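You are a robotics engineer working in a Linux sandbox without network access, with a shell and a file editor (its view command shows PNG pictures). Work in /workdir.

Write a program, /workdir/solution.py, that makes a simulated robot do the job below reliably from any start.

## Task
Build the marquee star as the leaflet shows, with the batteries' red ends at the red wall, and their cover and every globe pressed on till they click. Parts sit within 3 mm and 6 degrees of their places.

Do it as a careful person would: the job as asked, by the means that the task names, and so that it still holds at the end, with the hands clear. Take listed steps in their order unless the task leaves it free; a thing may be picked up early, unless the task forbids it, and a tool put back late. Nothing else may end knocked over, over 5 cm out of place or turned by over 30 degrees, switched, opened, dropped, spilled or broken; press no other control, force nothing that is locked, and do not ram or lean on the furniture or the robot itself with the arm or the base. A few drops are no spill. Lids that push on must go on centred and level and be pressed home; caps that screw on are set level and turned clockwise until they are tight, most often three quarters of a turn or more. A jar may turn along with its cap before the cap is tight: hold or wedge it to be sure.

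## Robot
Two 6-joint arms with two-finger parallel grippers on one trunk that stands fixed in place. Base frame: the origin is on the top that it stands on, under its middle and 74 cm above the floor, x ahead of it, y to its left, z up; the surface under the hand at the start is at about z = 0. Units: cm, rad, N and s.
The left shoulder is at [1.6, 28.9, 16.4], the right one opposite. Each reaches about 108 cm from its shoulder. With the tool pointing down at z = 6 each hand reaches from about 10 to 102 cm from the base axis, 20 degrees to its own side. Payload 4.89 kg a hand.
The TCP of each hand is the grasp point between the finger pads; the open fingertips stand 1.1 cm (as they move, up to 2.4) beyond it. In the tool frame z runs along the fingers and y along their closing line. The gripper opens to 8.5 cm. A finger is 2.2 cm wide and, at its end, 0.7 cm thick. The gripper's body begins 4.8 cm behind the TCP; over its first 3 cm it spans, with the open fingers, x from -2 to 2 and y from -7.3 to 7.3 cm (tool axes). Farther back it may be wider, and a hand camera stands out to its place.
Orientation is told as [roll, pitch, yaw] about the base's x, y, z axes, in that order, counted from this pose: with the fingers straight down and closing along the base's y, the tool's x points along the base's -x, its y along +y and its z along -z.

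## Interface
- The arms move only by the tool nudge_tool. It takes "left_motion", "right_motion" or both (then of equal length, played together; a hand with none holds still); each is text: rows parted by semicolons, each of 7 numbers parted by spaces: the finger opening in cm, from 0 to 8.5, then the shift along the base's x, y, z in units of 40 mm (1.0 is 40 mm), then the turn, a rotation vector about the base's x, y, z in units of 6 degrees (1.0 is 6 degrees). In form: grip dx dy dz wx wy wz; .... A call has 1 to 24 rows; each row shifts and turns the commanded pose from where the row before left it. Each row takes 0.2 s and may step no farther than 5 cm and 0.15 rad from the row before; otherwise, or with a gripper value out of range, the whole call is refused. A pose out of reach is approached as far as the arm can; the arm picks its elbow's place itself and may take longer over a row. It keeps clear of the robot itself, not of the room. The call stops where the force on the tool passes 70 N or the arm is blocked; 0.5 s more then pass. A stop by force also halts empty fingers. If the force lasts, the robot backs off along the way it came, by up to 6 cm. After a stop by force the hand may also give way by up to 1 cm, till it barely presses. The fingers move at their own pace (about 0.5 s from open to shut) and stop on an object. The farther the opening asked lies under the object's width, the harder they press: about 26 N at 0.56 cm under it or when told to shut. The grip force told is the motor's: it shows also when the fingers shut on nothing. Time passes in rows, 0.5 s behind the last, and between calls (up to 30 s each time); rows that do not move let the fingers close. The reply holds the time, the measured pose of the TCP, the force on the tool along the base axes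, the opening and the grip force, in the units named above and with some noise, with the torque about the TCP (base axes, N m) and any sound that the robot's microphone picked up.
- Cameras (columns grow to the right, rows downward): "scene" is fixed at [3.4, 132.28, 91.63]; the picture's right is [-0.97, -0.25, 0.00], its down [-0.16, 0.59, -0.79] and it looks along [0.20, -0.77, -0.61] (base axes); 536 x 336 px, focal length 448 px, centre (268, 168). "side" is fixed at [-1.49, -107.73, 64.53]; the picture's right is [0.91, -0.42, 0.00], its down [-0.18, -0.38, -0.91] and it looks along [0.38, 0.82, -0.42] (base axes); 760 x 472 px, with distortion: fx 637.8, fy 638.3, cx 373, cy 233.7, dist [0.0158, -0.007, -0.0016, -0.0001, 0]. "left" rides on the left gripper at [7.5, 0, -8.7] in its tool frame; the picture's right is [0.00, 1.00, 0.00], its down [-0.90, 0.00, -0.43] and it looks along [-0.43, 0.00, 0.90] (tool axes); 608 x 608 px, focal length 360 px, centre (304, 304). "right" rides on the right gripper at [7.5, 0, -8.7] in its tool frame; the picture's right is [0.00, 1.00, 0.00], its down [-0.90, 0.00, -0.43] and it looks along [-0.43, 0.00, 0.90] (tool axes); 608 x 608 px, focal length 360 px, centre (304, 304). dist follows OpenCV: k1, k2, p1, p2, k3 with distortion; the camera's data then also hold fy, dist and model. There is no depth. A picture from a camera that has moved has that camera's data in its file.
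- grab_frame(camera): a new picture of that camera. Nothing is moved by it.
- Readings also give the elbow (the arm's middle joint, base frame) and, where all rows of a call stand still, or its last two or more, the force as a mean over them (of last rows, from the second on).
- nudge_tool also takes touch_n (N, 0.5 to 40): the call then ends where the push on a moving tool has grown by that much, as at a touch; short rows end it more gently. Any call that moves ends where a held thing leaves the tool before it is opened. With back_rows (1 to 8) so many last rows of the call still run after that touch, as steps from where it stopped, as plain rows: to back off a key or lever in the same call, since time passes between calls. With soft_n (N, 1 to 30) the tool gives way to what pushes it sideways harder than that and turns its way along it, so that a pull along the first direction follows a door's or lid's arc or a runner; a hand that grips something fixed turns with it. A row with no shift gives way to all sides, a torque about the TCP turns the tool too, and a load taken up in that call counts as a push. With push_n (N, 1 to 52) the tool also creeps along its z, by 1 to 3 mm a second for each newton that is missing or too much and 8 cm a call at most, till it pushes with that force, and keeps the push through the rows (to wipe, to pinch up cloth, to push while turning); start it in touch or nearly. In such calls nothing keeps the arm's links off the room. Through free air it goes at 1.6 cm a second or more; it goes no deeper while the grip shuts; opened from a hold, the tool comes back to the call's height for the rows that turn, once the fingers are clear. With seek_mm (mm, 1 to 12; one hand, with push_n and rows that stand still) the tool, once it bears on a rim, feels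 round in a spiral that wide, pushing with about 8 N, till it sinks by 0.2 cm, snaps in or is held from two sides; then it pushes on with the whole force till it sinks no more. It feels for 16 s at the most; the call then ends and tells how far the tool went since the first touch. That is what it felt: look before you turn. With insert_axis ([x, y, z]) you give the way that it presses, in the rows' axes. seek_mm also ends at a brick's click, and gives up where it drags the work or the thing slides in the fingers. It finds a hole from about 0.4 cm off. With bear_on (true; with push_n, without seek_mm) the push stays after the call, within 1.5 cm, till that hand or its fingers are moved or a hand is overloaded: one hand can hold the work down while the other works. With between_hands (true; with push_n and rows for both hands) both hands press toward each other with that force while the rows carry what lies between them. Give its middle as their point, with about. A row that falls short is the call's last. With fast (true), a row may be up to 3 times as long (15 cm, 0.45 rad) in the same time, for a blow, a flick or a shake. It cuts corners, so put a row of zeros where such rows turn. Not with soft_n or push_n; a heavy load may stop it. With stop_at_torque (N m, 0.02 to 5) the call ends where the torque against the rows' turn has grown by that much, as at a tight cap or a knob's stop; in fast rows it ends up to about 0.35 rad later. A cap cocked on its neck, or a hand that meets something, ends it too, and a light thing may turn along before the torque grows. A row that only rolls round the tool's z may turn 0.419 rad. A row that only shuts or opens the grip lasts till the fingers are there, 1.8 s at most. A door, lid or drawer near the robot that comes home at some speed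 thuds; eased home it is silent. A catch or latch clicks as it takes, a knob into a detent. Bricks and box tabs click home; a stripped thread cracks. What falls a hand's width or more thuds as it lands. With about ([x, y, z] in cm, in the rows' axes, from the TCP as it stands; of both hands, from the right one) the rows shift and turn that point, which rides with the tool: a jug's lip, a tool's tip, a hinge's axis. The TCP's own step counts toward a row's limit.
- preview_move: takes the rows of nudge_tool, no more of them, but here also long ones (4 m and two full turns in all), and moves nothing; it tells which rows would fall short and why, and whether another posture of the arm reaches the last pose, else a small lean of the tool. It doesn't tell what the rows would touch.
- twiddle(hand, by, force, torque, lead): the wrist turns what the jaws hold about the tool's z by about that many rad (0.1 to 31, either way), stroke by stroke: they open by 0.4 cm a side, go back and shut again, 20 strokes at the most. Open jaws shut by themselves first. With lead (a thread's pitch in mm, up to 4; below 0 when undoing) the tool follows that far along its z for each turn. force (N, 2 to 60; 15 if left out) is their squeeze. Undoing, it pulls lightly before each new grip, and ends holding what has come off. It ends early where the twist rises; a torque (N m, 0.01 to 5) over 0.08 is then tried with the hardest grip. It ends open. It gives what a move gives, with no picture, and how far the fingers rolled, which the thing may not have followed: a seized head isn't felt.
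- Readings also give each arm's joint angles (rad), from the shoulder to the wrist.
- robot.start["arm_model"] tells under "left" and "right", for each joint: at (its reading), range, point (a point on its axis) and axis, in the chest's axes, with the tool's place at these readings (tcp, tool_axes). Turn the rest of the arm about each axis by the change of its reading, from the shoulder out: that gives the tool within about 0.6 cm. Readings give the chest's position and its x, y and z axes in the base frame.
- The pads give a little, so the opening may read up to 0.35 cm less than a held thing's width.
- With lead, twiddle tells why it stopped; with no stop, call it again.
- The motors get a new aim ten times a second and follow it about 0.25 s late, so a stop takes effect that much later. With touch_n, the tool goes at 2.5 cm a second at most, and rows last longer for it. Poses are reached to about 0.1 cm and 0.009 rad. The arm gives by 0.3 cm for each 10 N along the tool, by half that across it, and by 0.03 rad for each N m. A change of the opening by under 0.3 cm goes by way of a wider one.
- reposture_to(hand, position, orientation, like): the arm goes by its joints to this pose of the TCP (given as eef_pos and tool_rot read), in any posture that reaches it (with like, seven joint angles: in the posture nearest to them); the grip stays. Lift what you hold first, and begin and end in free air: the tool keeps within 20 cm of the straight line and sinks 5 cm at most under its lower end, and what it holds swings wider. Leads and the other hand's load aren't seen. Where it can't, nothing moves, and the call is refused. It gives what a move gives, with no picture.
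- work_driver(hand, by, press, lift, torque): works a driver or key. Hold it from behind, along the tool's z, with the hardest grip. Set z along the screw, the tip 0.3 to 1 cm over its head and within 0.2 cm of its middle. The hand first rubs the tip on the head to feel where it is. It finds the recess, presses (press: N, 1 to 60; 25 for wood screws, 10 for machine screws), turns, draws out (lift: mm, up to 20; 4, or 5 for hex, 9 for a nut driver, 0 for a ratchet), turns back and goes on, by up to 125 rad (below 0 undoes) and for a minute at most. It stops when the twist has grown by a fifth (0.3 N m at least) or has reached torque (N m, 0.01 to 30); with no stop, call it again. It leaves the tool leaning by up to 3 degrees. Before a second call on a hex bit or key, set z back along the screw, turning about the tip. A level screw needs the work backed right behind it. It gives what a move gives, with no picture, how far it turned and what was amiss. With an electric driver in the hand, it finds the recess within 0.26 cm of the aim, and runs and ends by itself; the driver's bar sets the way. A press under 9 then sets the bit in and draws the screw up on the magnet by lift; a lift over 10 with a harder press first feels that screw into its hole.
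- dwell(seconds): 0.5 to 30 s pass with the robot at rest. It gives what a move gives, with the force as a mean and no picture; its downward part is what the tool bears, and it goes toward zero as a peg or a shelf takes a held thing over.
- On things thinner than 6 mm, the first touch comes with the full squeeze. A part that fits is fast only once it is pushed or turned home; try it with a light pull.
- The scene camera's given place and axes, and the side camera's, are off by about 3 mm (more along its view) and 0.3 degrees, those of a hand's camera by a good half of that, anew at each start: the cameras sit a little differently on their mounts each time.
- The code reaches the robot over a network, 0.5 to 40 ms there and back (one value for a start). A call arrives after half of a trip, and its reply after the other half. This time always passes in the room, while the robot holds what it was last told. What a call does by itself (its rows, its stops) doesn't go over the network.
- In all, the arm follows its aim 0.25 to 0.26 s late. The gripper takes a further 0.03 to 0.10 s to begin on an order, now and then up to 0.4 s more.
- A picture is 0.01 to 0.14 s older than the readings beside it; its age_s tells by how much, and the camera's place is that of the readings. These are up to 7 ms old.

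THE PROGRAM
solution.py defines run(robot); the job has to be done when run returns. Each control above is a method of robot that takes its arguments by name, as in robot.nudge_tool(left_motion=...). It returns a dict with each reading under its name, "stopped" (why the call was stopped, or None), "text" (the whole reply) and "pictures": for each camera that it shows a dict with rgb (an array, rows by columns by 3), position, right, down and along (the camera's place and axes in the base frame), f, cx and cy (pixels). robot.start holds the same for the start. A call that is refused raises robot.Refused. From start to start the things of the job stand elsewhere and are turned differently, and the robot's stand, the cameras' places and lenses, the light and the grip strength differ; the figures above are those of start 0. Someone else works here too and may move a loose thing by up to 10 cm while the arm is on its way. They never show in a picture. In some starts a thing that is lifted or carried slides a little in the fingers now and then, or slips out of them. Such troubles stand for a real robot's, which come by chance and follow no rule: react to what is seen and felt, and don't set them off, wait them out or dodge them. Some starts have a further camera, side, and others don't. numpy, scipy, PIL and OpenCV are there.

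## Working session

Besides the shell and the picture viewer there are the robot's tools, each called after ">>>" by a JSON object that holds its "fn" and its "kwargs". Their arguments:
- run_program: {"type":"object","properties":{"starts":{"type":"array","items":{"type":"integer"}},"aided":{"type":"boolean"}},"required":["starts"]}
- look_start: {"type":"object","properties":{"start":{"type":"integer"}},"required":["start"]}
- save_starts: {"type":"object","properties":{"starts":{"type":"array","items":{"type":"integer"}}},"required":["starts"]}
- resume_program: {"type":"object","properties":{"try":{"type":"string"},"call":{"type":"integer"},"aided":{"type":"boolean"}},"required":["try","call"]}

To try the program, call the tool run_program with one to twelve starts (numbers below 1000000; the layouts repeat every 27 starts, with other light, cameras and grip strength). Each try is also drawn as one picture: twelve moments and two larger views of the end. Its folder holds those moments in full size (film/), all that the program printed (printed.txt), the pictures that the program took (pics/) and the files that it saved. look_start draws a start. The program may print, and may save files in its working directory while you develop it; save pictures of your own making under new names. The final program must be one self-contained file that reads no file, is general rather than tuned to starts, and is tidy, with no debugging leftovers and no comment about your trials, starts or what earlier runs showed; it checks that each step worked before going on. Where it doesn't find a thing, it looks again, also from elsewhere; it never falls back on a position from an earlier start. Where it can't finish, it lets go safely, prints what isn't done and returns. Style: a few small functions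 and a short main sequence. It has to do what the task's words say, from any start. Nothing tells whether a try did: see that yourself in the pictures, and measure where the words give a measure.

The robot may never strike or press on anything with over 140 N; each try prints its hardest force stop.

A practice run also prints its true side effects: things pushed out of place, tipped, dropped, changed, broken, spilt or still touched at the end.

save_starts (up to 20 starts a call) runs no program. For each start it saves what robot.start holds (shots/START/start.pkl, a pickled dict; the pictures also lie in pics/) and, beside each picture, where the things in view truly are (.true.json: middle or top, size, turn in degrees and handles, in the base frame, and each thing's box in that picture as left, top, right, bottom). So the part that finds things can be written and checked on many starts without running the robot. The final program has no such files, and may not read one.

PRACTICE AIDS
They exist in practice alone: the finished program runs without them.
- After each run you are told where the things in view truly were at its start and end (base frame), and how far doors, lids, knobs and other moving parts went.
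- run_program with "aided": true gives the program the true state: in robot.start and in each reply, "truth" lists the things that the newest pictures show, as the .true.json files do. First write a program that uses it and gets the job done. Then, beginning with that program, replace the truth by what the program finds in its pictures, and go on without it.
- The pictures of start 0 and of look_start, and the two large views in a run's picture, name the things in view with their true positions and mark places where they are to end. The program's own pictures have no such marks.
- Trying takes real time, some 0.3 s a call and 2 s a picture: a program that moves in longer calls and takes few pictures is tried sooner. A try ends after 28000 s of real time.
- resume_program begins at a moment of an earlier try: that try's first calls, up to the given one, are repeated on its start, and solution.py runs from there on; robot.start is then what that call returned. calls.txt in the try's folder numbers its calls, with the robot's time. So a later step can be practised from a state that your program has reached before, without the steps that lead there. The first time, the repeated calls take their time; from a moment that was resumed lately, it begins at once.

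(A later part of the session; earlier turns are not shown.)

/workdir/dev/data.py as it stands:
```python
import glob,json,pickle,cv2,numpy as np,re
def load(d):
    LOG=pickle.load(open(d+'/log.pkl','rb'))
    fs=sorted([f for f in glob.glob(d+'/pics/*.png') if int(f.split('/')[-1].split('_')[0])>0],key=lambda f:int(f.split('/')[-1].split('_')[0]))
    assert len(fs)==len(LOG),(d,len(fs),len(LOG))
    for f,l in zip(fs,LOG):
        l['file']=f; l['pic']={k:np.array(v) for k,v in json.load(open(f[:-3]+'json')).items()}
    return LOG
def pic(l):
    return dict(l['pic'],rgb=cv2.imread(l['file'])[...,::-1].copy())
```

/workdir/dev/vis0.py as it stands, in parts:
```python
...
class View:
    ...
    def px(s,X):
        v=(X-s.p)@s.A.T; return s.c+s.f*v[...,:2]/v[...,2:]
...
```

View /workdir/v/a.png

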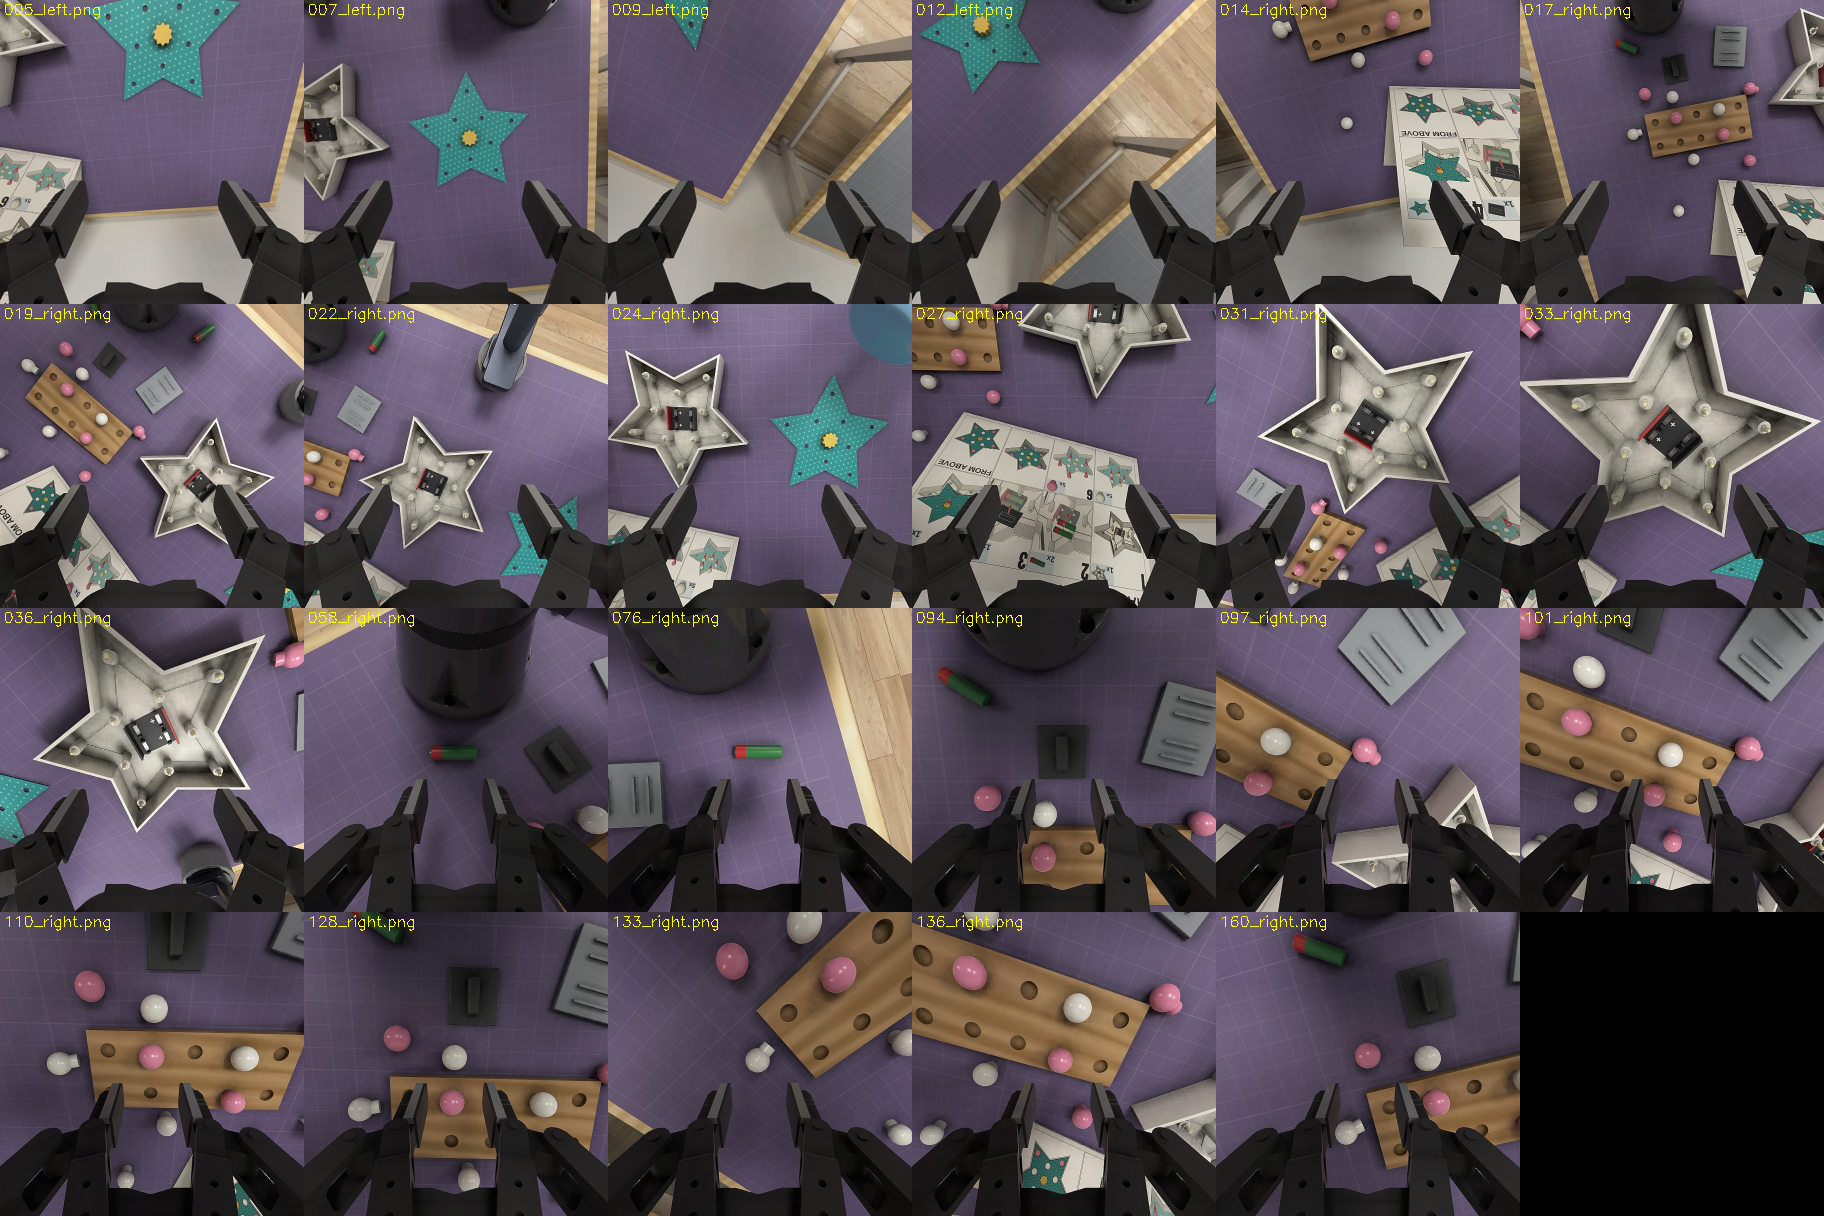

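>>> {"fn": "run_program", "kwargs": {"starts": [1,2,4,5,7,12,15,17,18,19,25,26], "aided": true}}

```text
start 1: the program ran to its end; ended at 61 s after 60 calls; force stops 0; side effects: none; picture: runs/013_start1/film.png
truly, at the start (base frame, cm): marquee star middle [38.1, 13.2, 2.4], turned -90.0 degrees; star face middle [30.3, 51.6, 0.9], turned 117.0 degrees; green battery middle [17.5, 10.8, 0.7], turned -73.0 degrees; green battery middle [19.2, 1.5, 0.7], turned -168.0 degrees; battery cover middle [10.8, -8.5, 0.5], turned -98.0 degrees; pink globe middle [31.4, -10.7, 2.2], turned -85.0 degrees; white globe middle [31.8, -15.5, 2.2], turned -85.0 degrees; pink globe middle [32.6, -25.0, 2.2], turned -85.0 degrees; white globe middle [32.2, -20.3, 2.2], turned -85.0 degrees; pink globe middle [46.5, -6.1, 1.6], turned 33.0 degrees; white globe middle [33.6, -32.8, 1.6], turned 137.0 degrees; pink globe middle [46.8, -11.2, 1.6], turned 52.0 degrees; white globe middle [55.9, -17.9, 1.6], turned 31.0 degrees; pink globe middle [51.4, -32.7, 1.6], turned 97.0 degrees; white globe middle [48.1, -18.0, 1.6], turned -158.0 degrees; star leaflet middle [64.7, 10.6, 13.3], turned -89.0 degrees
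truly, at the end (base frame, cm): marquee star middle [38.1, 13.2, 2.4], turned -90.0 degrees; star face middle [30.3, 51.6, 0.9], turned 117.0 degrees; green battery middle [17.5, 10.8, 0.7], turned -73.0 degrees; green battery middle [19.2, 1.5, 0.7], turned -168.0 degrees; pink globe middle [31.4, -10.7, 2.2], turned -85.0 degrees; white globe middle [31.8, -15.5, 2.2], turned -85.0 degrees; pink globe middle [32.6, -25.0, 2.2], turned -85.0 degrees; white globe middle [32.2, -20.3, 2.2], turned -85.0 degrees; pink globe middle [46.5, -6.1, 1.6], turned 33.0 degrees; white globe middle [33.6, -32.8, 1.6], turned 137.0 degrees; pink globe middle [46.8, -11.2, 1.6], turned 52.0 degrees; white globe middle [55.9, -17.9, 1.6], turned 31.0 degrees; pink globe middle [51.4, -32.7, 1.6], turned 97.0 degrees; white globe middle [48.1, -18.0, 1.6], turned -158.0 degrees; globe holder middle [35.0, -20.0, 0.6], turned -85.0 degrees; battery rest middle [21.2, -8.2, 0.5], turned -94.0 degrees

start 2: the program ran to its end; ended at 86 s after 98 calls; force stops 0; side effects: none; picture: runs/013_start2/film.png
truly, at the start (base frame, cm): marquee star middle [36.3, 4.0, 2.4], turned 176.0 degrees; star face middle [32.3, 44.3, 0.9], turned 29.0 degrees; green battery middle [12.3, -27.2, 0.7], turned -139.0 degrees; green battery middle [5.4, -9.3, 0.7], turned 60.0 degrees; battery cover middle [22.8, -29.0, 0.5], turned -92.0 degrees; pink globe middle [28.8, -16.7, 1.6], turned 166.0 degrees; white globe middle [32.9, -21.9, 2.2], turned -90.0 degrees; pink globe middle [29.7, -33.4, 1.6], turned -95.0 degrees; white globe middle [32.9, -26.7, 2.2], turned -90.0 degrees; pink globe middle [38.5, -11.9, 1.2], turned -5.0 degrees; white globe middle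 [34.4, -44.3, 1.6], turned -147.0 degrees; pink globe middle [48.8, -18.7, 1.6], turned 43.0 degrees; white globe middle [38.4, -31.5, 2.2], turned -90.0 degrees; pink globe middle [38.4, -36.3, 2.2], turned -90.0 degrees; white globe middle [46.2, -31.1, 1.6], turned 157.0 degrees; star leaflet middle [64.7, 12.4, 13.3], turned -94.0 degrees
truly, at the end (base frame, cm): marquee star middle [36.3, 4.0, 2.4], turned 176.0 degrees; star face middle [32.3, 44.3, 0.9], turned 29.0 degrees; green battery middle [5.4, -9.3, 0.7], turned 60.0 degrees; battery cover middle [22.8, -29.0, 0.5], turned -92.0 degrees; pink globe middle [28.8, -16.7, 1.6], turned 166.0 degrees; white globe middle [32.9, -21.9, 2.2], turned -90.0 degrees; pink globe middle [29.7, -33.4, 1.6], turned -95.0 degrees; white globe middle [32.9, -26.7, 2.2], turned -90.0 degrees; pink globe middle [38.5, -11.9, 1.2], turned -5.0 degrees; white globe middle [34.4, -44.3, 1.6], turned -147.0 degrees; pink globe middle [48.8, -18.7, 1.6], turned 43.0 degrees; white globe middle [38.4, -31.5, 2.2], turned -90.0 degrees; pink globe middle [38.4, -36.3, 2.2], turned -90.0 degrees; white globe middle [46.2, -31.1, 1.6], turned 157.0 degrees; globe holder middle [35.6, -26.7, 0.6], turned -90.0 degrees; battery rest middle [23.1, -18.0, 0.5], turned -90.0 degrees
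REACH green battery r 16.1 ph 67 [(-25, 25), (64, 35), (-115, -35), (154, -25)]
REACH battery cover r 21.2 ph 38 [(-39, 15), (50, 15), (-129, -15), (140, None)]
REACH pink globe r 25.2 ph 20 [(0, 0), (30, 0), (-29, 0), (59, 0), (-59, 0), (90, 0), (-90, 0)]

start 4: the program ran to its end; ended at 76 s after 101 calls; force stops 0; side effects: none; picture: runs/013_start4/film.png
truly, at the start (base frame, cm): marquee star middle [37.1, 6.3, 2.4], turned -91.0 degrees; star face middle [33.1, 39.5, 0.9], turned 90.0 degrees; green battery middle [7.7, -11.2, 0.7], turned -6.0 degrees; green battery middle [15.6, -32.2, 0.7], turned -21.0 degrees; battery cover middle [23.8, -27.8, 0.5], turned -76.0 degrees; pink globe middle [32.1, -14.7, 2.2], turned -90.0 degrees; white globe middle [32.0, -19.5, 2.2], turned -90.0 degrees; pink globe middle [32.0, -29.1, 2.2], turned -90.0 degrees; white globe middle [32.0, -24.3, 2.2], turned -90.0 degrees; pink globe middle [37.6, -14.8, 2.2], turned -90.0 degrees; white globe middle [29.3, -40.2, 1.6], turned -23.0 degrees; pink globe middle [53.9, -11.7, 1.6], turned 166.0 degrees; white globe middle [52.5, -20.8, 1.6], turned 78.0 degrees; pink globe middle [50.2, -41.1, 1.6], turned 169.0 degrees; white globe middle [58.4, -21.7, 1.6], turned -14.0 degrees; star leaflet middle [68.7, 8.3, 13.3], turned -90.0 degrees
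truly, at the end (base frame, cm): marquee star middle [37.1, 6.3, 2.4], turned -91.0 degrees; star face middle [33.1, 39.5, 0.9], turned 90.0 degrees; green battery middle [7.7, -11.2, 0.7], turned -6.0 degrees; green battery middle [15.6, -32.2, 0.7], turned -21.0 degrees; battery cover middle [23.8, -27.8, 0.5], turned -76.0 degrees; pink globe middle [32.1, -14.7, 2.2], turned -90.0 degrees; white globe middle [32.0, -19.5, 2.2], turned -90.0 degrees; pink globe middle [32.0, -29.1, 2.2], turned -90.0 degrees; white globe middle [32.0, -24.3, 2.2], turned -90.0 degrees; pink globe middle [37.6, -14.8, 2.2], turned -90.0 degrees; white globe middle [29.3, -40.2, 1.6], turned -23.0 degrees; pink globe middle [53.9, -11.7, 1.6], turned 166.0 degrees; white globe middle [52.5, -20.8, 1.6], turned 78.0 degrees; pink globe middle [50.2, -41.1, 1.6], turned 169.0 degrees; white globe middle [58.4, -21.7, 1.6], turned -14.0 degrees; globe holder middle [34.8, -24.3, 0.6], turned -90.0 degrees
REACH green battery r 13.7 ph 46 [(23, 25), (-66, None), (113, None), (-156, -25)]
REACH battery cover r 22.8 ph 39 [(-24, 15), (65, 15), (-114, -15), (155, -15)]
REACH white globe r 23.4 ph 4 [(0, 15), (29, 15), (-29, 15), (59, 15), (-59, 15), (90, 35), (-90, 15)]

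start 5: the program ran to its end; ended at 95 s after 109 calls; force stops 0; side effects: none; picture: runs/013_start5/film.png
truly, at the start (base frame, cm): marquee star middle [39.6, 4.7, 2.4], turned -88.0 degrees; star face middle [29.0, 38.4, 0.9], turned -101.0 degrees; green battery middle [6.9, -7.2, 0.7], turned -9.0 degrees; green battery middle [20.8, 12.9, 0.7], turned -72.0 degrees; battery cover middle [12.6, -27.0, 0.5], turned 65.0 degrees; pink globe middle [16.8, -11.4, 1.6], turned 158.0 degrees; white globe middle [32.8, -21.9, 2.2], turned -90.0 degrees; pink globe middle [29.7, -34.1, 1.6], turned 116.0 degrees; white globe middle [32.8, -26.7, 2.2], turned -90.0 degrees; pink globe middle [50.9, -14.2, 1.6], turned 16.0 degrees; white globe middle [24.9, -39.1, 1.6], turned -35.0 degrees; pink globe middle [44.4, -15.3, 1.6], turned 132.0 degrees; white globe middle [58.4, -29.2, 1.6], turned -14.0 degrees; pink globe middle [39.3, -45.6, 1.6], turned -21.0 degrees; white globe middle [44.1, -26.6, 1.6], turned -101.0 degrees; star leaflet middle [66.1, -0.3, 13.3], turned -89.0 degrees
truly, at the end (base frame, cm): marquee star middle [39.6, 4.7, 2.4], turned -88.0 degrees; star face middle [29.0, 38.4, 0.9], turned -101.0 degrees; green battery middle [20.8, 12.9, 0.7], turned -72.0 degrees; battery cover middle [12.6, -27.0, 0.5], turned 65.0 degrees; pink globe middle [16.8, -11.4, 1.6], turned 158.0 degrees; white globe middle [32.8, -21.9, 2.2], turned -90.0 degrees; pink globe middle [29.7, -34.1, 1.6], turned 116.0 degrees; white globe middle [32.8, -26.7, 2.2], turned -90.0 degrees; pink globe middle [50.9, -14.2, 1.6], turned 16.0 degrees; white globe middle [24.9, -39.1, 1.6], turned -35.0 degrees; pink globe middle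 [44.4, -15.3, 1.6], turned 132.0 degrees; white globe middle [58.4, -29.2, 1.6], turned -14.0 degrees; pink globe middle [39.3, -45.6, 1.6], turned -21.0 degrees; white globe middle [44.1, -26.6, 1.6], turned -101.0 degrees; globe holder middle [35.6, -26.7, 0.6], turned -90.0 degrees; battery rest middle [23.1, -18.0, 0.5], turned -90.0 degrees
REACH battery cover r 16.4 ph 66 [(-1, 25), (88, None), (-91, None), (178, -15)]
REACH pink globe r 25.0 ph 18 [(0, 0), (29, 0), (-29, 0), (59, 0), (-59, 0), (90, 0), (-90, 0)]
REACH white globe r 19.1 ph 9 [(0, 15), (29, 15), (-29, 25), (59, 25), (-59, 35), (90, None), (-90, None)]

start 7: the program ran to its end; ended at 79 s after 88 calls; force stops 0; side effects: none; picture: runs/013_start7/film.png
truly, at the start (base frame, cm): marquee star middle [37.9, 14.0, 2.4], turned 7.0 degrees; star face middle [37.0, 52.7, 0.9], turned 5.0 degrees; green battery middle [8.8, -16.0, 0.7], turned -124.0 degrees; green battery middle [12.7, 10.0, 0.7], turned -84.0 degrees; battery cover middle [21.7, -25.7, 0.5], turned -151.0 degrees; pink globe middle [25.9, -5.0, 2.2], turned -53.0 degrees; white globe middle [19.7, -16.6, 1.6], turned -161.0 degrees; pink globe middle [35.3, -21.3, 2.2], turned -84.0 degrees; white globe middle [34.9, -16.6, 2.2], turned -84.0 degrees; pink globe middle [39.4, -6.5, 2.2], turned -84.0 degrees; white globe middle [31.7, -38.5, 1.6], turned -37.0 degrees; pink globe middle [43.4, -11.0, 1.6], turned 61.0 degrees; white globe middle [40.8, -20.8, 2.2], turned -84.0 degrees; pink globe middle [50.7, -25.2, 1.6], turned -134.0 degrees; white globe middle [40.3, -16.0, 2.2], turned -84.0 degrees; star leaflet middle [67.5, 18.9, 13.3], turned -85.0 degrees
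truly, at the end (base frame, cm): marquee star middle [37.9, 14.0, 2.4], turned 7.0 degrees; star face middle [37.0, 52.7, 0.9], turned 5.0 degrees; battery cover middle [21.7, -25.7, 0.5], turned -151.0 degrees; pink globe middle [25.9, -5.0, 2.2], turned -53.0 degrees; white globe middle [19.7, -16.6, 1.6], turned -161.0 degrees; pink globe middle [35.3, -21.3, 2.2], turned -84.0 degrees; white globe middle [34.9, -16.6, 2.2], turned -84.0 degrees; pink globe middle [39.4, -6.5, 2.2], turned -84.0 degrees; white globe middle [31.7, -38.5, 1.6], turned -37.0 degrees; pink globe middle [43.4, -11.0, 1.6], turned 61.0 degrees; white globe middle [40.8, -20.8, 2.2], turned -84.0 degrees; pink globe middle [50.7, -25.2, 1.6], turned -134.0 degrees; white globe middle [40.3, -16.0, 2.2], turned -84.0 degrees; globe holder middle [37.6, -16.3, 0.6], turned -84.0 degrees; battery rest middle [23.1, -8.0, 0.5], turned -90.0 degrees; star leaflet middle [67.5, 18.9, 13.3], turned -85.0 degrees
REACH green battery r 26.2 ph 84 [(-27, 0), (62, 0), (-117, 0), (152, None)]
REACH battery cover r 22.6 ph 46 [(-17, 15), (72, 15), (-107, -15), (162, -15)]
REACH white globe r 25.9 ph 8 [(0, 0), (29, 0), (-29, 0), (59, 0), (-59, 0), (90, 0), (-90, 0)]

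start 12: the program ran to its end; ended at 76 s after 91 calls; force stops 0; side effects: none; picture: runs/013_start12/film.png
truly, at the start (base frame, cm): marquee star middle [37.4, 17.1, 2.4], turned -95.0 degrees; star face middle [34.5, 53.4, 0.9], turned 83.0 degrees; green battery middle [12.4, -8.6, 0.7], turned -125.0 degrees; green battery middle [18.2, 12.0, 0.7], turned 155.0 degrees; battery cover middle [16.1, -19.0, 0.5], turned 155.0 degrees; pink globe middle [17.3, 0.8, 1.6], turned 9.0 degrees; white globe middle [32.8, -11.9, 2.2], turned -90.0 degrees; pink globe middle [32.8, -21.5, 2.2], turned -90.0 degrees; white globe middle [32.8, -16.7, 2.2], turned -90.0 degrees; pink globe middle [49.9, -6.8, 1.6], turned -14.0 degrees; white globe middle [28.3, -24.2, 1.6], turned 172.0 degrees; pink globe middle [44.8, -12.2, 1.6], turned 58.0 degrees; white globe middle [50.6, -24.2, 1.6], turned 96.0 degrees; pink globe middle [24.1, -35.4, 1.6], turned 56.0 degrees; white globe middle [45.5, -17.1, 1.6], turned -178.0 degrees; star leaflet middle [65.7, 20.1, 13.3], turned -95.0 degrees
truly, at the end (base frame, cm): marquee star middle [37.4, 17.1, 2.4], turned -95.0 degrees; star face middle [34.5, 53.4, 0.9], turned 83.0 degrees; green battery middle [12.4, -8.6, 0.7], turned -125.0 degrees; green battery middle [18.2, 12.0, 0.7], turned 155.0 degrees; battery cover middle [16.1, -19.0, 0.5], turned 155.0 degrees; pink globe middle [17.3, 0.8, 1.6], turned 9.0 degrees; white globe middle [32.8, -11.9, 2.2], turned -90.0 degrees; pink globe middle [32.8, -21.5, 2.2], turned -90.0 degrees; white globe middle [32.8, -16.7, 2.2], turned -90.0 degrees; pink globe middle [49.9, -6.8, 1.6], turned -14.0 degrees; white globe middle [28.3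, -24.2, 1.6], turned 172.0 degrees; pink globe middle [44.8, -12.2, 1.6], turned 58.0 degrees; white globe middle [50.6, -24.2, 1.6], turned 96.0 degrees; pink globe middle [24.1, -35.4, 1.6], turned 56.0 degrees; white globe middle [45.5, -17.1, 1.6], turned -178.0 degrees; globe holder middle [35.6, -16.7, 0.6], turned -90.0 degrees
REACH battery cover r 25.1 ph 66 [(-1, 0), (88, 0), (-91, 0), (178, 0)]
REACH pink globe r 19.3 ph 20 [(0, 15), (29, 15), (-29, 15), (59, 25), (-59, 35), (90, None), (-90, None)]

start 15: the program ran to its end; ended at 97 s after 89 calls; force stops 0; side effects: none; picture: runs/013_start15/film.png
truly, at the start (base frame, cm): marquee star middle [28.8, 20.4, 2.4], turned -91.0 degrees; star face middle [26.9, 53.6, 0.9], turned 176.0 degrees; green battery middle [10.4, 6.9, 0.7], turned 65.0 degrees; green battery middle [18.3, -30.6, 0.7], turned 24.0 degrees; battery cover middle [14.1, -19.8, 0.5], turned -70.0 degrees; pink globe middle [27.8, -2.1, 2.2], turned -90.0 degrees; white globe middle [24.0, -6.6, 1.2], turned -83.0 degrees; pink globe middle [27.8, -16.5, 2.2], turned -90.0 degrees; white globe middle [24.4, -11.9, 1.6], turned -100.0 degrees; pink globe middle [44.2, -3.1, 1.6], turned 88.0 degrees; white globe middle [30.6, -24.4, 1.6], turned -2.0 degrees; pink globe middle [50.8, -6.6, 1.6], turned 153.0 degrees; white globe middle [42.3, -8.6, 1.6], turned -11.0 degrees; pink globe middle [41.6, -24.6, 1.6], turned 111.0 degrees; white globe middle [33.3, -11.7, 2.2], turned -90.0 degrees; star leaflet middle [58.8, 29.6, 13.3], turned -80.0 degrees
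truly, at the end (base frame, cm): marquee star middle [28.8, 20.4, 2.4], turned -91.0 degrees; star face middle [26.9, 53.6, 0.9], turned 176.0 degrees; green battery middle [10.4, 6.9, 0.7], turned 65.0 degrees; green battery middle [18.3, -30.6, 0.7], turned 24.0 degrees; battery cover middle [14.1, -19.8, 0.5], turned -70.0 degrees; pink globe middle [27.8, -2.1, 2.2], turned -90.0 degrees; white globe middle [24.0, -6.6, 1.2], turned -83.0 degrees; pink globe middle [27.8, -16.5, 2.2], turned -90.0 degrees; white globe middle [24.4, -11.9, 1.6], turned -100.0 degrees; pink globe middle [44.2, -3.1, 1.6], turned 88.0 degrees; white globe middle [30.6, -24.4, 1.6], turned -2.0 degrees; pink globe middle [50.8, -6.6, 1.6], turned 153.0 degrees; white globe middle [42.3, -8.6, 1.6], turned -11.0 degrees; pink globe middle [41.6, -24.6, 1.6], turned 111.0 degrees; white globe middle [33.3, -11.7, 2.2], turned -90.0 degrees; globe holder middle [30.6, -11.7, 0.6], turned -90.0 degrees
REACH green battery r 16.8 ph 43 [(-18, 25), (71, 35), (-108, -35), (161, -15)]
REACH battery cover r 23.6 ph 70 [(40, 15), (-49, 15), (130, -15), (-139, -15)]

start 17: the program ran to its end; ended at 72 s after 86 calls; force stops 0; side effects: none; picture: runs/013_start17/film.png
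truly, at the start (base frame, cm): marquee star middle [35.1, 8.0, 2.4], turned -90.0 degrees; star face middle [32.0, 40.1, 0.9], turned 5.0 degrees; green battery middle [11.0, 4.5, 0.7], turned -66.0 degrees; green battery middle [26.5, -36.4, 0.7], turned -157.0 degrees; battery cover middle [15.0, -29.7, 0.5], turned -81.0 degrees; pink globe middle [32.8, -12.1, 2.2], turned -90.0 degrees; white globe middle [32.8, -16.9, 2.2], turned -90.0 degrees; pink globe middle [32.8, -26.5, 2.2], turned -90.0 degrees; white globe middle [32.8, -21.7, 2.2], turned -90.0 degrees; pink globe middle [38.3, -12.1, 2.2], turned -90.0 degrees; white globe middle [34.9, -39.1, 1.6], turned -15.0 degrees; pink globe middle [46.6, -16.6, 1.6], turned -64.0 degrees; white globe middle [49.9, -31.0, 1.6], turned 135.0 degrees; pink globe middle [58.8, -27.3, 1.6], turned -41.0 degrees; white globe middle [54.1, -21.1, 1.6], turned -37.0 degrees; star leaflet middle [64.5, 4.9, 13.3], turned -99.0 degrees
truly, at the end (base frame, cm): marquee star middle [35.1, 8.0, 2.4], turned -90.0 degrees; star face middle [32.0, 40.1, 0.9], turned 5.0 degrees; green battery middle [11.0, 4.5, 0.7], turned -66.0 degrees; green battery middle [26.5, -36.4, 0.7], turned -157.0 degrees; battery cover middle [15.0, -29.7, 0.5], turned -81.0 degrees; pink globe middle [32.8, -12.1, 2.2], turned -90.0 degrees; white globe middle [32.8, -16.9, 2.2], turned -90.0 degrees; pink globe middle [32.8, -26.5, 2.2], turned -90.0 degrees; white globe middle [32.8, -21.7, 2.2], turned -90.0 degrees; pink globe middle [38.3, -12.1, 2.2], turned -90.0 degrees; white globe middle [34.9, -39.1, 1.6], turned -15.0 degrees; pink globe middle [46.6, -16.6, 1.6], turned -64.0 degrees; white globe middle [49.9, -31.0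, 1.6], turned 135.0 degrees; pink globe middle [58.8, -27.3, 1.6], turned -41.0 degrees; white globe middle [54.1, -21.1, 1.6], turned -37.0 degrees; globe holder middle [35.6, -21.7, 0.6], turned -90.0 degrees
REACH green battery r 21.3 ph 15 [(7, 15), (-82, 15), (97, -15), (-172, -15)]
REACH battery cover r 15.2 ph 54 [(-44, 45), (45, 25), (-134, -25), (135, None)]

start 18: the program ran to its end; ended at 82 s after 85 calls; force stops 0; side effects: none; picture: runs/013_start18/film.png
truly, at the start (base frame, cm): marquee star middle [37.3, 14.4, 2.4], turned -92.0 degrees; star face middle [32.9, 49.1, 0.9], turned -79.0 degrees; green battery middle [17.1, 16.2, 0.7], turned -163.0 degrees; green battery middle [20.8, -16.0, 0.7], turned -136.0 degrees; battery cover middle [11.9, -18.7, 0.5], turned 86.0 degrees; pink globe middle [32.8, -7.1, 2.2], turned -90.0 degrees; white globe middle [20.8, -12.8, 1.2], turned -53.0 degrees; pink globe middle [32.8, -21.5, 2.2], turned -90.0 degrees; white globe middle [32.8, -16.7, 2.2], turned -90.0 degrees; pink globe middle [38.3, -7.1, 2.2], turned -90.0 degrees; white globe middle [26.1, -28.8, 1.6], turned -119.0 degrees; pink globe middle [38.3, -11.9, 2.2], turned -90.0 degrees; white globe middle [53.9, -14.6, 1.6], turned -38.0 degrees; pink globe middle [35.3, -32.4, 1.6], turned 9.0 degrees; white globe middle [46.0, -13.0, 1.6], turned -165.0 degrees; star leaflet middle [65.2, 21.0, 13.3], turned -95.0 degrees
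truly, at the end (base frame, cm): marquee star middle [37.3, 14.4, 2.4], turned -92.0 degrees; star face middle [32.9, 49.1, 0.9], turned -79.0 degrees; green battery middle [17.1, 16.2, 0.7], turned -163.0 degrees; green battery middle [20.8, -16.0, 0.7], turned -136.0 degrees; battery cover middle [11.9, -18.7, 0.5], turned 86.0 degrees; pink globe middle [32.8, -7.1, 2.2], turned -90.0 degrees; white globe middle [20.8, -12.8, 1.2], turned -53.0 degrees; pink globe middle [32.8, -21.5, 2.2], turned -90.0 degrees; white globe middle [32.8, -16.7, 2.2], turned -90.0 degrees; pink globe middle [38.3, -7.1, 2.2], turned -90.0 degrees; white globe middle [26.1, -28.8, 1.6], turned -119.0 degrees; pink globe middle [38.3, -11.9, 2.2], turned -90.0 degrees; white globe middle [53.9, -14.6, 1.6], turned -38.0 degrees; pink globe middle [35.3, -32.4, 1.6], turned 9.0 degrees; white globe middle [46.0, -13.0, 1.6], turned -165.0 degrees; globe holder middle [35.6, -16.7, 0.6], turned -90.0 degrees
REACH battery cover r 24.0 ph 76 [(10, 15), (-79, 15), (100, -15), (-169, -15)]
REACH white globe r 24.0 ph 33 [(0, 15), (30, 15), (-29, 15), (59, 15), (-59, 0), (90, 0), (-90, 0)]

start 19: the program ran to its end; ended at 83 s after 97 calls; force stops 0; side effects: none; picture: runs/013_start19/film.png
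truly, at the start (base frame, cm): marquee star middle [22.1, 11.5, 2.4], turned 0.0 degrees; star face middle [44.3, 48.4, 0.9], turned -171.0 degrees; green battery middle [39.9, 9.7, 0.7], turned 105.0 degrees; green battery middle [30.3, -38.0, 0.7], turned 90.0 degrees; battery cover middle [16.8, -28.5, 0.5], turned 109.0 degrees; pink globe middle [40.7, 0.2, 1.6], turned 11.0 degrees; white globe middle [32.9, -16.9, 2.2], turned -90.0 degrees; pink globe middle [32.9, -26.5, 2.2], turned -90.0 degrees; white globe middle [14.5, -17.2, 1.6], turned 32.0 degrees; pink globe middle [45.1, -6.7, 1.6], turned -77.0 degrees; white globe middle [26.8, -26.7, 1.6], turned 57.0 degrees; pink globe middle [43.6, -21.2, 1.6], turned 3.0 degrees; white globe middle [38.4, -26.5, 2.2], turned -90.0 degrees; pink globe middle [50.5, -31.2, 1.6], turned -2.0 degrees; white globe middle [38.4, -21.7, 2.2], turned -90.0 degrees; star leaflet middle [61.2, -2.1, 13.3], turned -99.0 degrees
truly, at the end (base frame, cm): marquee star middle [25.5, 20.0, 2.4], turned -1.0 degrees; star face middle [44.3, 48.4, 0.9], turned -171.0 degrees; green battery middle [39.9, 9.7, 0.7], turned 105.0 degrees; green battery middle [30.3, -38.0, 0.7], turned 90.0 degrees; battery cover middle [16.8, -28.5, 0.5], turned 109.0 degrees; pink globe middle [40.7, 0.2, 1.6], turned 11.0 degrees; white globe middle [32.9, -16.9, 2.2], turned -90.0 degrees; pink globe middle [32.9, -26.5, 2.2], turned -90.0 degrees; white globe middle [14.5, -17.2, 1.6], turned 32.0 degrees; pink globe middle [45.1, -6.7, 1.6], turned -77.0 degrees; white globe middle [26.8, -26.7, 1.6], turned 57.0 degrees; pink globe middle [43.6, -21.2, 1.6], turned 3.0 degrees; white globe middle [38.4, -26.5, 2.2], turned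 -90.0 degrees; pink globe middle [50.5, -31.2, 1.6], turned -2.0 degrees; white globe middle [38.4, -21.7, 2.2], turned -90.0 degrees; globe holder middle [35.6, -21.7, 0.6], turned -90.0 degrees
REACH green battery r 24.6 ph 9 [(-9, 15), (80, 15), (-99, -15), (170, -15)]
REACH battery cover r 17.3 ph 51 [(-32, 25), (57, 25), (-122, -25), (147, None)]
REACH white globe r 26.2 ph 71 [(0, 0), (29, 0), (-29, 0), (60, 0), (-59, 0), (90, 0), (-90, 0)]
REACH white globe r 25.8 ph 36 [(0, 0), (29, 0), (-29, 0), (59, 0), (-59, 0), (90, 0), (-90, 0)]

start 25: the program ran to its end; ended at 77 s after 67 calls; force stops 0; side effects: none; picture: runs/013_start25/film.png
truly, at the start (base frame, cm): marquee star middle [32.1, 13.2, 2.4], turned -94.0 degrees; star face middle [28.3, 49.9, 0.9], turned -95.0 degrees; green battery middle [11.0, -6.9, 0.7], turned 41.0 degrees; green battery middle [41.0, -34.5, 0.7], turned 169.0 degrees; battery cover middle [24.3, -21.0, 0.5], turned 82.0 degrees; pink globe middle [28.7, -7.3, 1.2], turned 42.0 degrees; white globe middle [32.8, -11.9, 2.2], turned -90.0 degrees; pink globe middle [32.8, -21.5, 2.2], turned -90.0 degrees; white globe middle [32.8, -16.7, 2.2], turned -90.0 degrees; pink globe middle [44.2, -8.6, 1.6], turned 48.0 degrees; white globe middle [32.8, -26.3, 2.2], turned -90.0 degrees; pink globe middle [56.1, -8.3, 1.6], turned -102.0 degrees; white globe middle [48.3, -24.7, 1.6], turned 75.0 degrees; pink globe middle [49.6, -32.6, 1.6], turned 8.0 degrees; white globe middle [50.0, -9.1, 1.6], turned 73.0 degrees; star leaflet middle [63.9, 19.0, 13.3], turned -77.0 degrees
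truly, at the end (base frame, cm): marquee star middle [32.1, 13.2, 2.4], turned -94.0 degrees; star face middle [28.3, 49.9, 0.9], turned -95.0 degrees; green battery middle [11.0, -6.9, 0.7], turned 41.0 degrees; green battery middle [41.0, -34.5, 0.7], turned 169.0 degrees; battery cover middle [24.3, -21.0, 0.5], turned 82.0 degrees; pink globe middle [28.7, -7.3, 1.2], turned 42.0 degrees; white globe middle [32.8, -11.9, 2.2], turned -90.0 degrees; pink globe middle [32.8, -21.5, 2.2], turned -90.0 degrees; white globe middle [32.8, -16.7, 2.2], turned -90.0 degrees; pink globe middle [44.2, -8.6, 1.6], turned 48.0 degrees; white globe middle [32.8, -26.3, 2.2], turned -90.0 degrees; pink globe middle [56.1, -8.3, 1.6], turned -102.0 degrees; white globe middle [48.3, -24.7, 1.6], turned 75.0 degrees; pink globe middle [49.6, -32.6, 1.6], turned 8.0 degrees; white globe middle [50.0, -9.1, 1.6], turned 73.0 degrees; globe holder middle [35.6, -16.7, 0.6], turned -90.0 degrees

start 26: the program ran to its end; ended at 83 s after 73 calls; force stops 0; side effects: none; picture: runs/013_start26/film.png
truly, at the start (base frame, cm): marquee star middle [24.7, 16.7, 2.4], turned -89.0 degrees; star face middle [32.7, 50.7, 0.9], turned -7.0 degrees; green battery middle [41.5, -33.5, 0.7], turned -87.0 degrees; green battery middle [19.5, -14.0, 0.7], turned -54.0 degrees; battery cover middle [13.0, -3.7, 0.5], turned -62.0 degrees; pink globe middle [40.8, -7.8, 2.2], turned -84.0 degrees; white globe middle [41.4, -12.6, 2.2], turned -84.0 degrees; pink globe middle [16.4, -19.3, 1.6], turned 71.0 degrees; white globe middle [41.9, -17.3, 2.2], turned -84.0 degrees; pink globe middle [43.6, -2.7, 1.2], turned 64.0 degrees; white globe middle [42.9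, -26.9, 2.2], turned -84.0 degrees; pink globe middle [46.8, -12.0, 2.2], turned -84.0 degrees; white globe middle [47.8, -21.5, 2.2], turned -84.0 degrees; pink globe middle [48.3, -26.3, 2.2], turned -84.0 degrees; white globe middle [47.3, -16.7, 2.2], turned -84.0 degrees; star leaflet middle [67.3, 4.4, 13.3], turned -93.0 degrees
truly, at the end (base frame, cm): marquee star middle [24.7, 16.7, 2.4], turned -89.0 degrees; star face middle [32.7, 50.7, 0.9], turned -7.0 degrees; green battery middle [41.5, -33.5, 0.7], turned -87.0 degrees; green battery middle [19.5, -14.0, 0.7], turned -54.0 degrees; battery cover middle [13.0, -3.7, 0.5], turned -62.0 degrees; pink globe middle [40.8, -7.8, 2.2], turned -84.0 degrees; white globe middle [41.4, -12.6, 2.2], turned -84.0 degrees; pink globe middle [16.4, -19.3, 1.6], turned 71.0 degrees; white globe middle [41.9, -17.3, 2.2], turned -84.0 degrees; pink globe middle [43.6, -2.7, 1.2], turned 64.0 degrees; white globe middle [42.9, -26.9, 2.2], turned -84.0 degrees; pink globe middle [46.8, -12.0, 2.2], turned -84.0 degrees; white globe middle [47.8, -21.5, 2.2], turned -84.0 degrees; pink globe middle [48.3, -26.3, 2.2], turned -84.0 degrees; white globe middle [47.3, -16.7, 2.2], turned -84.0 degrees; globe holder middle [44.6, -17.0, 0.6], turned -84.0 degrees
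REACH pink globe r 25.0 ph 65 [(0, 0), (29, 0), (-29, 0), (59, 0), (-59, 0), (90, 0), (-90, 0)]
```

```bash
cd /workdir; cat > dev/col.py <<'E'
import sys; sys.path.insert(0,'dev')
from data import *
from vis0 import View
import matplotlib
E
python3 -c "import matplotlib" 2>&1; cat > dev/col.py <<'E'
import sys; sys.path.insert(0,'dev')
from data import *
from vis0 import View
D=sorted(glob.glob('runs/01[23]_start*'))
rng=np.random.default_rng(0)
def feat(rgb):
    l=np.log(cv2.GaussianBlur(rgb.astype(np.float32),(0,0),.8)+3)
    return np.dstack([(l[...,0]+l[...,2])/2-l[...,1],(l[...,0]-l[...,2])/2,l.mean(2)])
COL=dict(pink=(200,100,255),white=(255,255,255),green=(0,255,0),red=(0,0,255),cover=(110,110,110),teal=(200,200,0),rim=(150,255,255),wood=(40,120,200),rest=(255,180,120),mat=(200,0,130),knob=(0,220,255))
A=np.zeros((800,800,3),np.uint8); B=A.copy()
for d in D:
    L=[l for l in load(d) if l['side']=='right']; S={k:[] for k in COL}; F=[]
    for l in L:
        p=pic(l); v=View(p); f=feat(p['rgb'])
        def add(k,X):
            u=v.px(np.array(X)); ok=(u[:,0]>5)&(u[:,0]<600)&(u[:,1]>5)&(u[:,1]<325); u=u[ok].round().astype(int); S[k]+=list(f[u[:,1],u[:,0]])
        for t in l['truth']:
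            c=np.array(t['centre']); n=t['name']; a=np.radians(t['yaw']); e=np.array([np.cos(a),np.sin(a),0]); g=np.array([-e[1],e[0],0]); z=np.array([0,0,1.])
            r=rng.normal(size=(12,3)); r/=np.linalg.norm(r,axis=1)[:,None]
            if n.endswith('globe') and not t['tilt']: add(n.split()[0],c+.4*z+.95*r)
            if 'green' in n: add('green',c-.5*e+.45*r); add('red',c+1.95*e+.2*r)
            if 'cover' in n: add('cover',c+r*[2,2,0]); q=rng.uniform(0,7,8); add('mat',c*[1,1,0]+5.2*np.c_[np.cos(q),np.sin(q),0*q]) 
            if 'face' in n: add('teal',c-1.4*g+r*[7,7,0]); add('knob',c-1.4*g+.8*z+r*.7)
            if 'holder' in n: add('wood',c+.5*z+np.outer(r[:,0]*10,e))
            if 'rest' in n: add('rest',c+r*[3,3,0])
        q=f[:330:6,::6].reshape(-1,3); F.append(q[(q[:,0]>.04)&(q[:,0]<.4)&(q[:,1]<.1)])
    m=np.median(np.vstack(F),0); print(d,m.round(2),'per picture',np.array([np.median(q,0) for q in F if len(q)>300]).std(0).round(3),{k:(np.median(S[k],0)-m).round(2).tolist() for k in('white','cover','pink')})
    S['mat']+=list(np.vstack(F)[::300])
    for k in S:
        for q in S[k]:
            q=q-m
            cv2.circle(A,(int(350+q[1]*600),int(250-q[0]*600)),1,COL[k],-1); cv2.circle(B,(int(450+q[2]*250),int(250-q[0]*600)),1,COL[k],-1)
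for im,x0,sx in((A,350,600),(B,450,250)):
    for t in np.arange(-2,2,.1):
        cv2.putText(im,'%.1f'%t,(0,int(250-t*600)),0,.4,(0,255,255))
        if sx>300 or round(t*10)%2==0: cv2.putText(im,'%.1f'%t,(int(x0+t*sx)-10,790),0,.4,(0,255,255))
cv2.imwrite('v/a.png',np.hstack([A,B]))
E
python3 dev/col.py
```

```text
Traceback (most recent call last):
  File "<string>", line 1, in <module>
    import matplotlib
ModuleNotFoundError: No module named 'matplotlib'
runs/012_start10 [ 0.19 -0.06  4.51] per picture [0.007 0.003 0.167] {'white': [-0.20999999344348907, 0.10000000149011612, 0.6499999761581421], 'cover': [-0.20000000298023224, 0.07000000029802322, -0.9100000262260437], 'pink': [0.14000000059604645, 0.23000000417232513, 0.33000001311302185]}
runs/012_start16 [ 0.18 -0.06  4.41] per picture [0.007 0.003 0.087] {'white': [-0.20999999344348907, 0.10999999940395355, 0.6899999976158142], 'cover': [-0.20000000298023224, 0.07000000029802322, -0.20000000298023224], 'pink': [0.15000000596046448, 0.23000000417232513, 0.4000000059604645]}
runs/013_start1 [ 0.19 -0.02  4.45] per picture [0.015 0.007 0.11 ] {'white': [-0.2199999988079071, 0.09000000357627869, 0.9300000071525574], 'cover': [-0.2199999988079071, 0.029999999329447746, -0.5600000023841858], 'pink': [0.11999999731779099, 0.23000000417232513, 0.6200000047683716]}
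runs/013_start12 [ 0.2  -0.04  4.72] per picture [0.014 0.004 0.144] {'white': [-0.20999999344348907, 0.05000000074505806, 0.8199999928474426], 'cover': [-0.2199999988079071, 0.029999999329447746, -0.75], 'pink': [0.03999999910593033, 0.18000000715255737, 0.5699999928474426]}
runs/013_start15 [ 0.19 -0.06  4.48] per picture [0.007 0.003 0.116] {'white': [-0.2199999988079071, 0.10999999940395355, 0.7200000286102295], 'cover': [-0.20000000298023224, 0.07000000029802322, -0.38999998569488525], 'pink': [0.15000000596046448, 0.23000000417232513, 0.41999998688697815]}
runs/013_start17 [ 0.22 -0.02  4.57] per picture [0.008 0.023 0.109] {'white': [-0.2199999988079071, 0.09000000357627869, 0.6899999976158142], 'cover': [-0.20000000298023224, 0.029999999329447746, -0.8399999737739563], 'pink': [0.14000000059604645, 0.23000000417232513, 0.3799999952316284]}
runs/013_start18 [ 0.23 -0.11  4.58] per picture [0.004 0.002 0.061] {'white': [-0.2199999988079071, 0.10999999940395355, 0.699999988079071], 'cover': [-0.1899999976158142, 0.05999999865889549, -0.36000001430511475], 'pink': [0.15000000596046448, 0.23999999463558197, 0.4000000059604645]}
runs/013_start19 [ 0.23 -0.11  4.36] per picture [0.007 0.002 0.124] {'white': [-0.2199999988079071, 0.10999999940395355, 0.7300000190734863], 'cover': [-0.20000000298023224, 0.05999999865889549, -0.5799999833106995], 'pink': [0.15000000596046448, 0.23999999463558197, 0.4399999976158142]}
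runs/013_start2 [ 0.22 -0.06  4.47] per picture [0.007 0.003 0.066] {'white': [-0.2199999988079071, 0.10000000149011612, 0.7400000095367432], 'cover': [-0.20000000298023224, 0.05999999865889549, -0.47999998927116394], 'pink': [0.14000000059604645, 0.23000000417232513, 0.4300000071525574]}
runs/013_start25 [ 0.2  -0.09  4.7 ] per picture [0.007 0.002 0.118] {'white': [-0.20999999344348907, 0.10000000149011612, 0.6899999976158142], 'cover': [-0.20000000298023224, 0.07000000029802322, -0.3400000035762787], 'pink': [0.12999999523162842, 0.23000000417232513, 0.38999998569488525]}
runs/013_start26 [ 0.2  -0.08  4.72] per picture [0.011 0.004 0.147] {'white': [-0.2199999988079071, 0.07999999821186066, 0.7900000214576721], 'cover': [-0.2199999988079071, 0.029999999329447746, -0.6600000262260437], 'pink': [0.10999999940395355, 0.20999999344348907, 0.3400000035762787]}
runs/013_start4 [ 0.17 -0.1   4.63] per picture [0.005 0.002 0.091] {'white': [-0.20000000298023224, 0.10000000149011612, 0.6800000071525574], 'cover': [-0.1899999976158142, 0.05999999865889549, -0.38999998569488525], 'pink': [0.15000000596046448, 0.23000000417232513, 0.4000000059604645]}
runs/013_start5 [0.2  0.   4.42] per picture [0.007 0.013 0.063] {'white': [-0.20999999344348907, 0.10999999940395355, 0.7900000214576721], 'cover': [-0.20000000298023224, 0.05000000074505806, -0.6899999976158142], 'pink': [0.15000000596046448, 0.23999999463558197, 0.4300000071525574]}
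runs/013_start7 [ 0.2  -0.03  4.83] per picture [0.014 0.006 0.232] {'white': [-0.20999999344348907, 0.05000000074505806, 0.6600000262260437], 'cover': [-0.20999999344348907, 0.029999999329447746, -0.6499999761581421], 'pink': [0.05999999865889549, 0.18000000715255737, 0.4099999964237213]}
```

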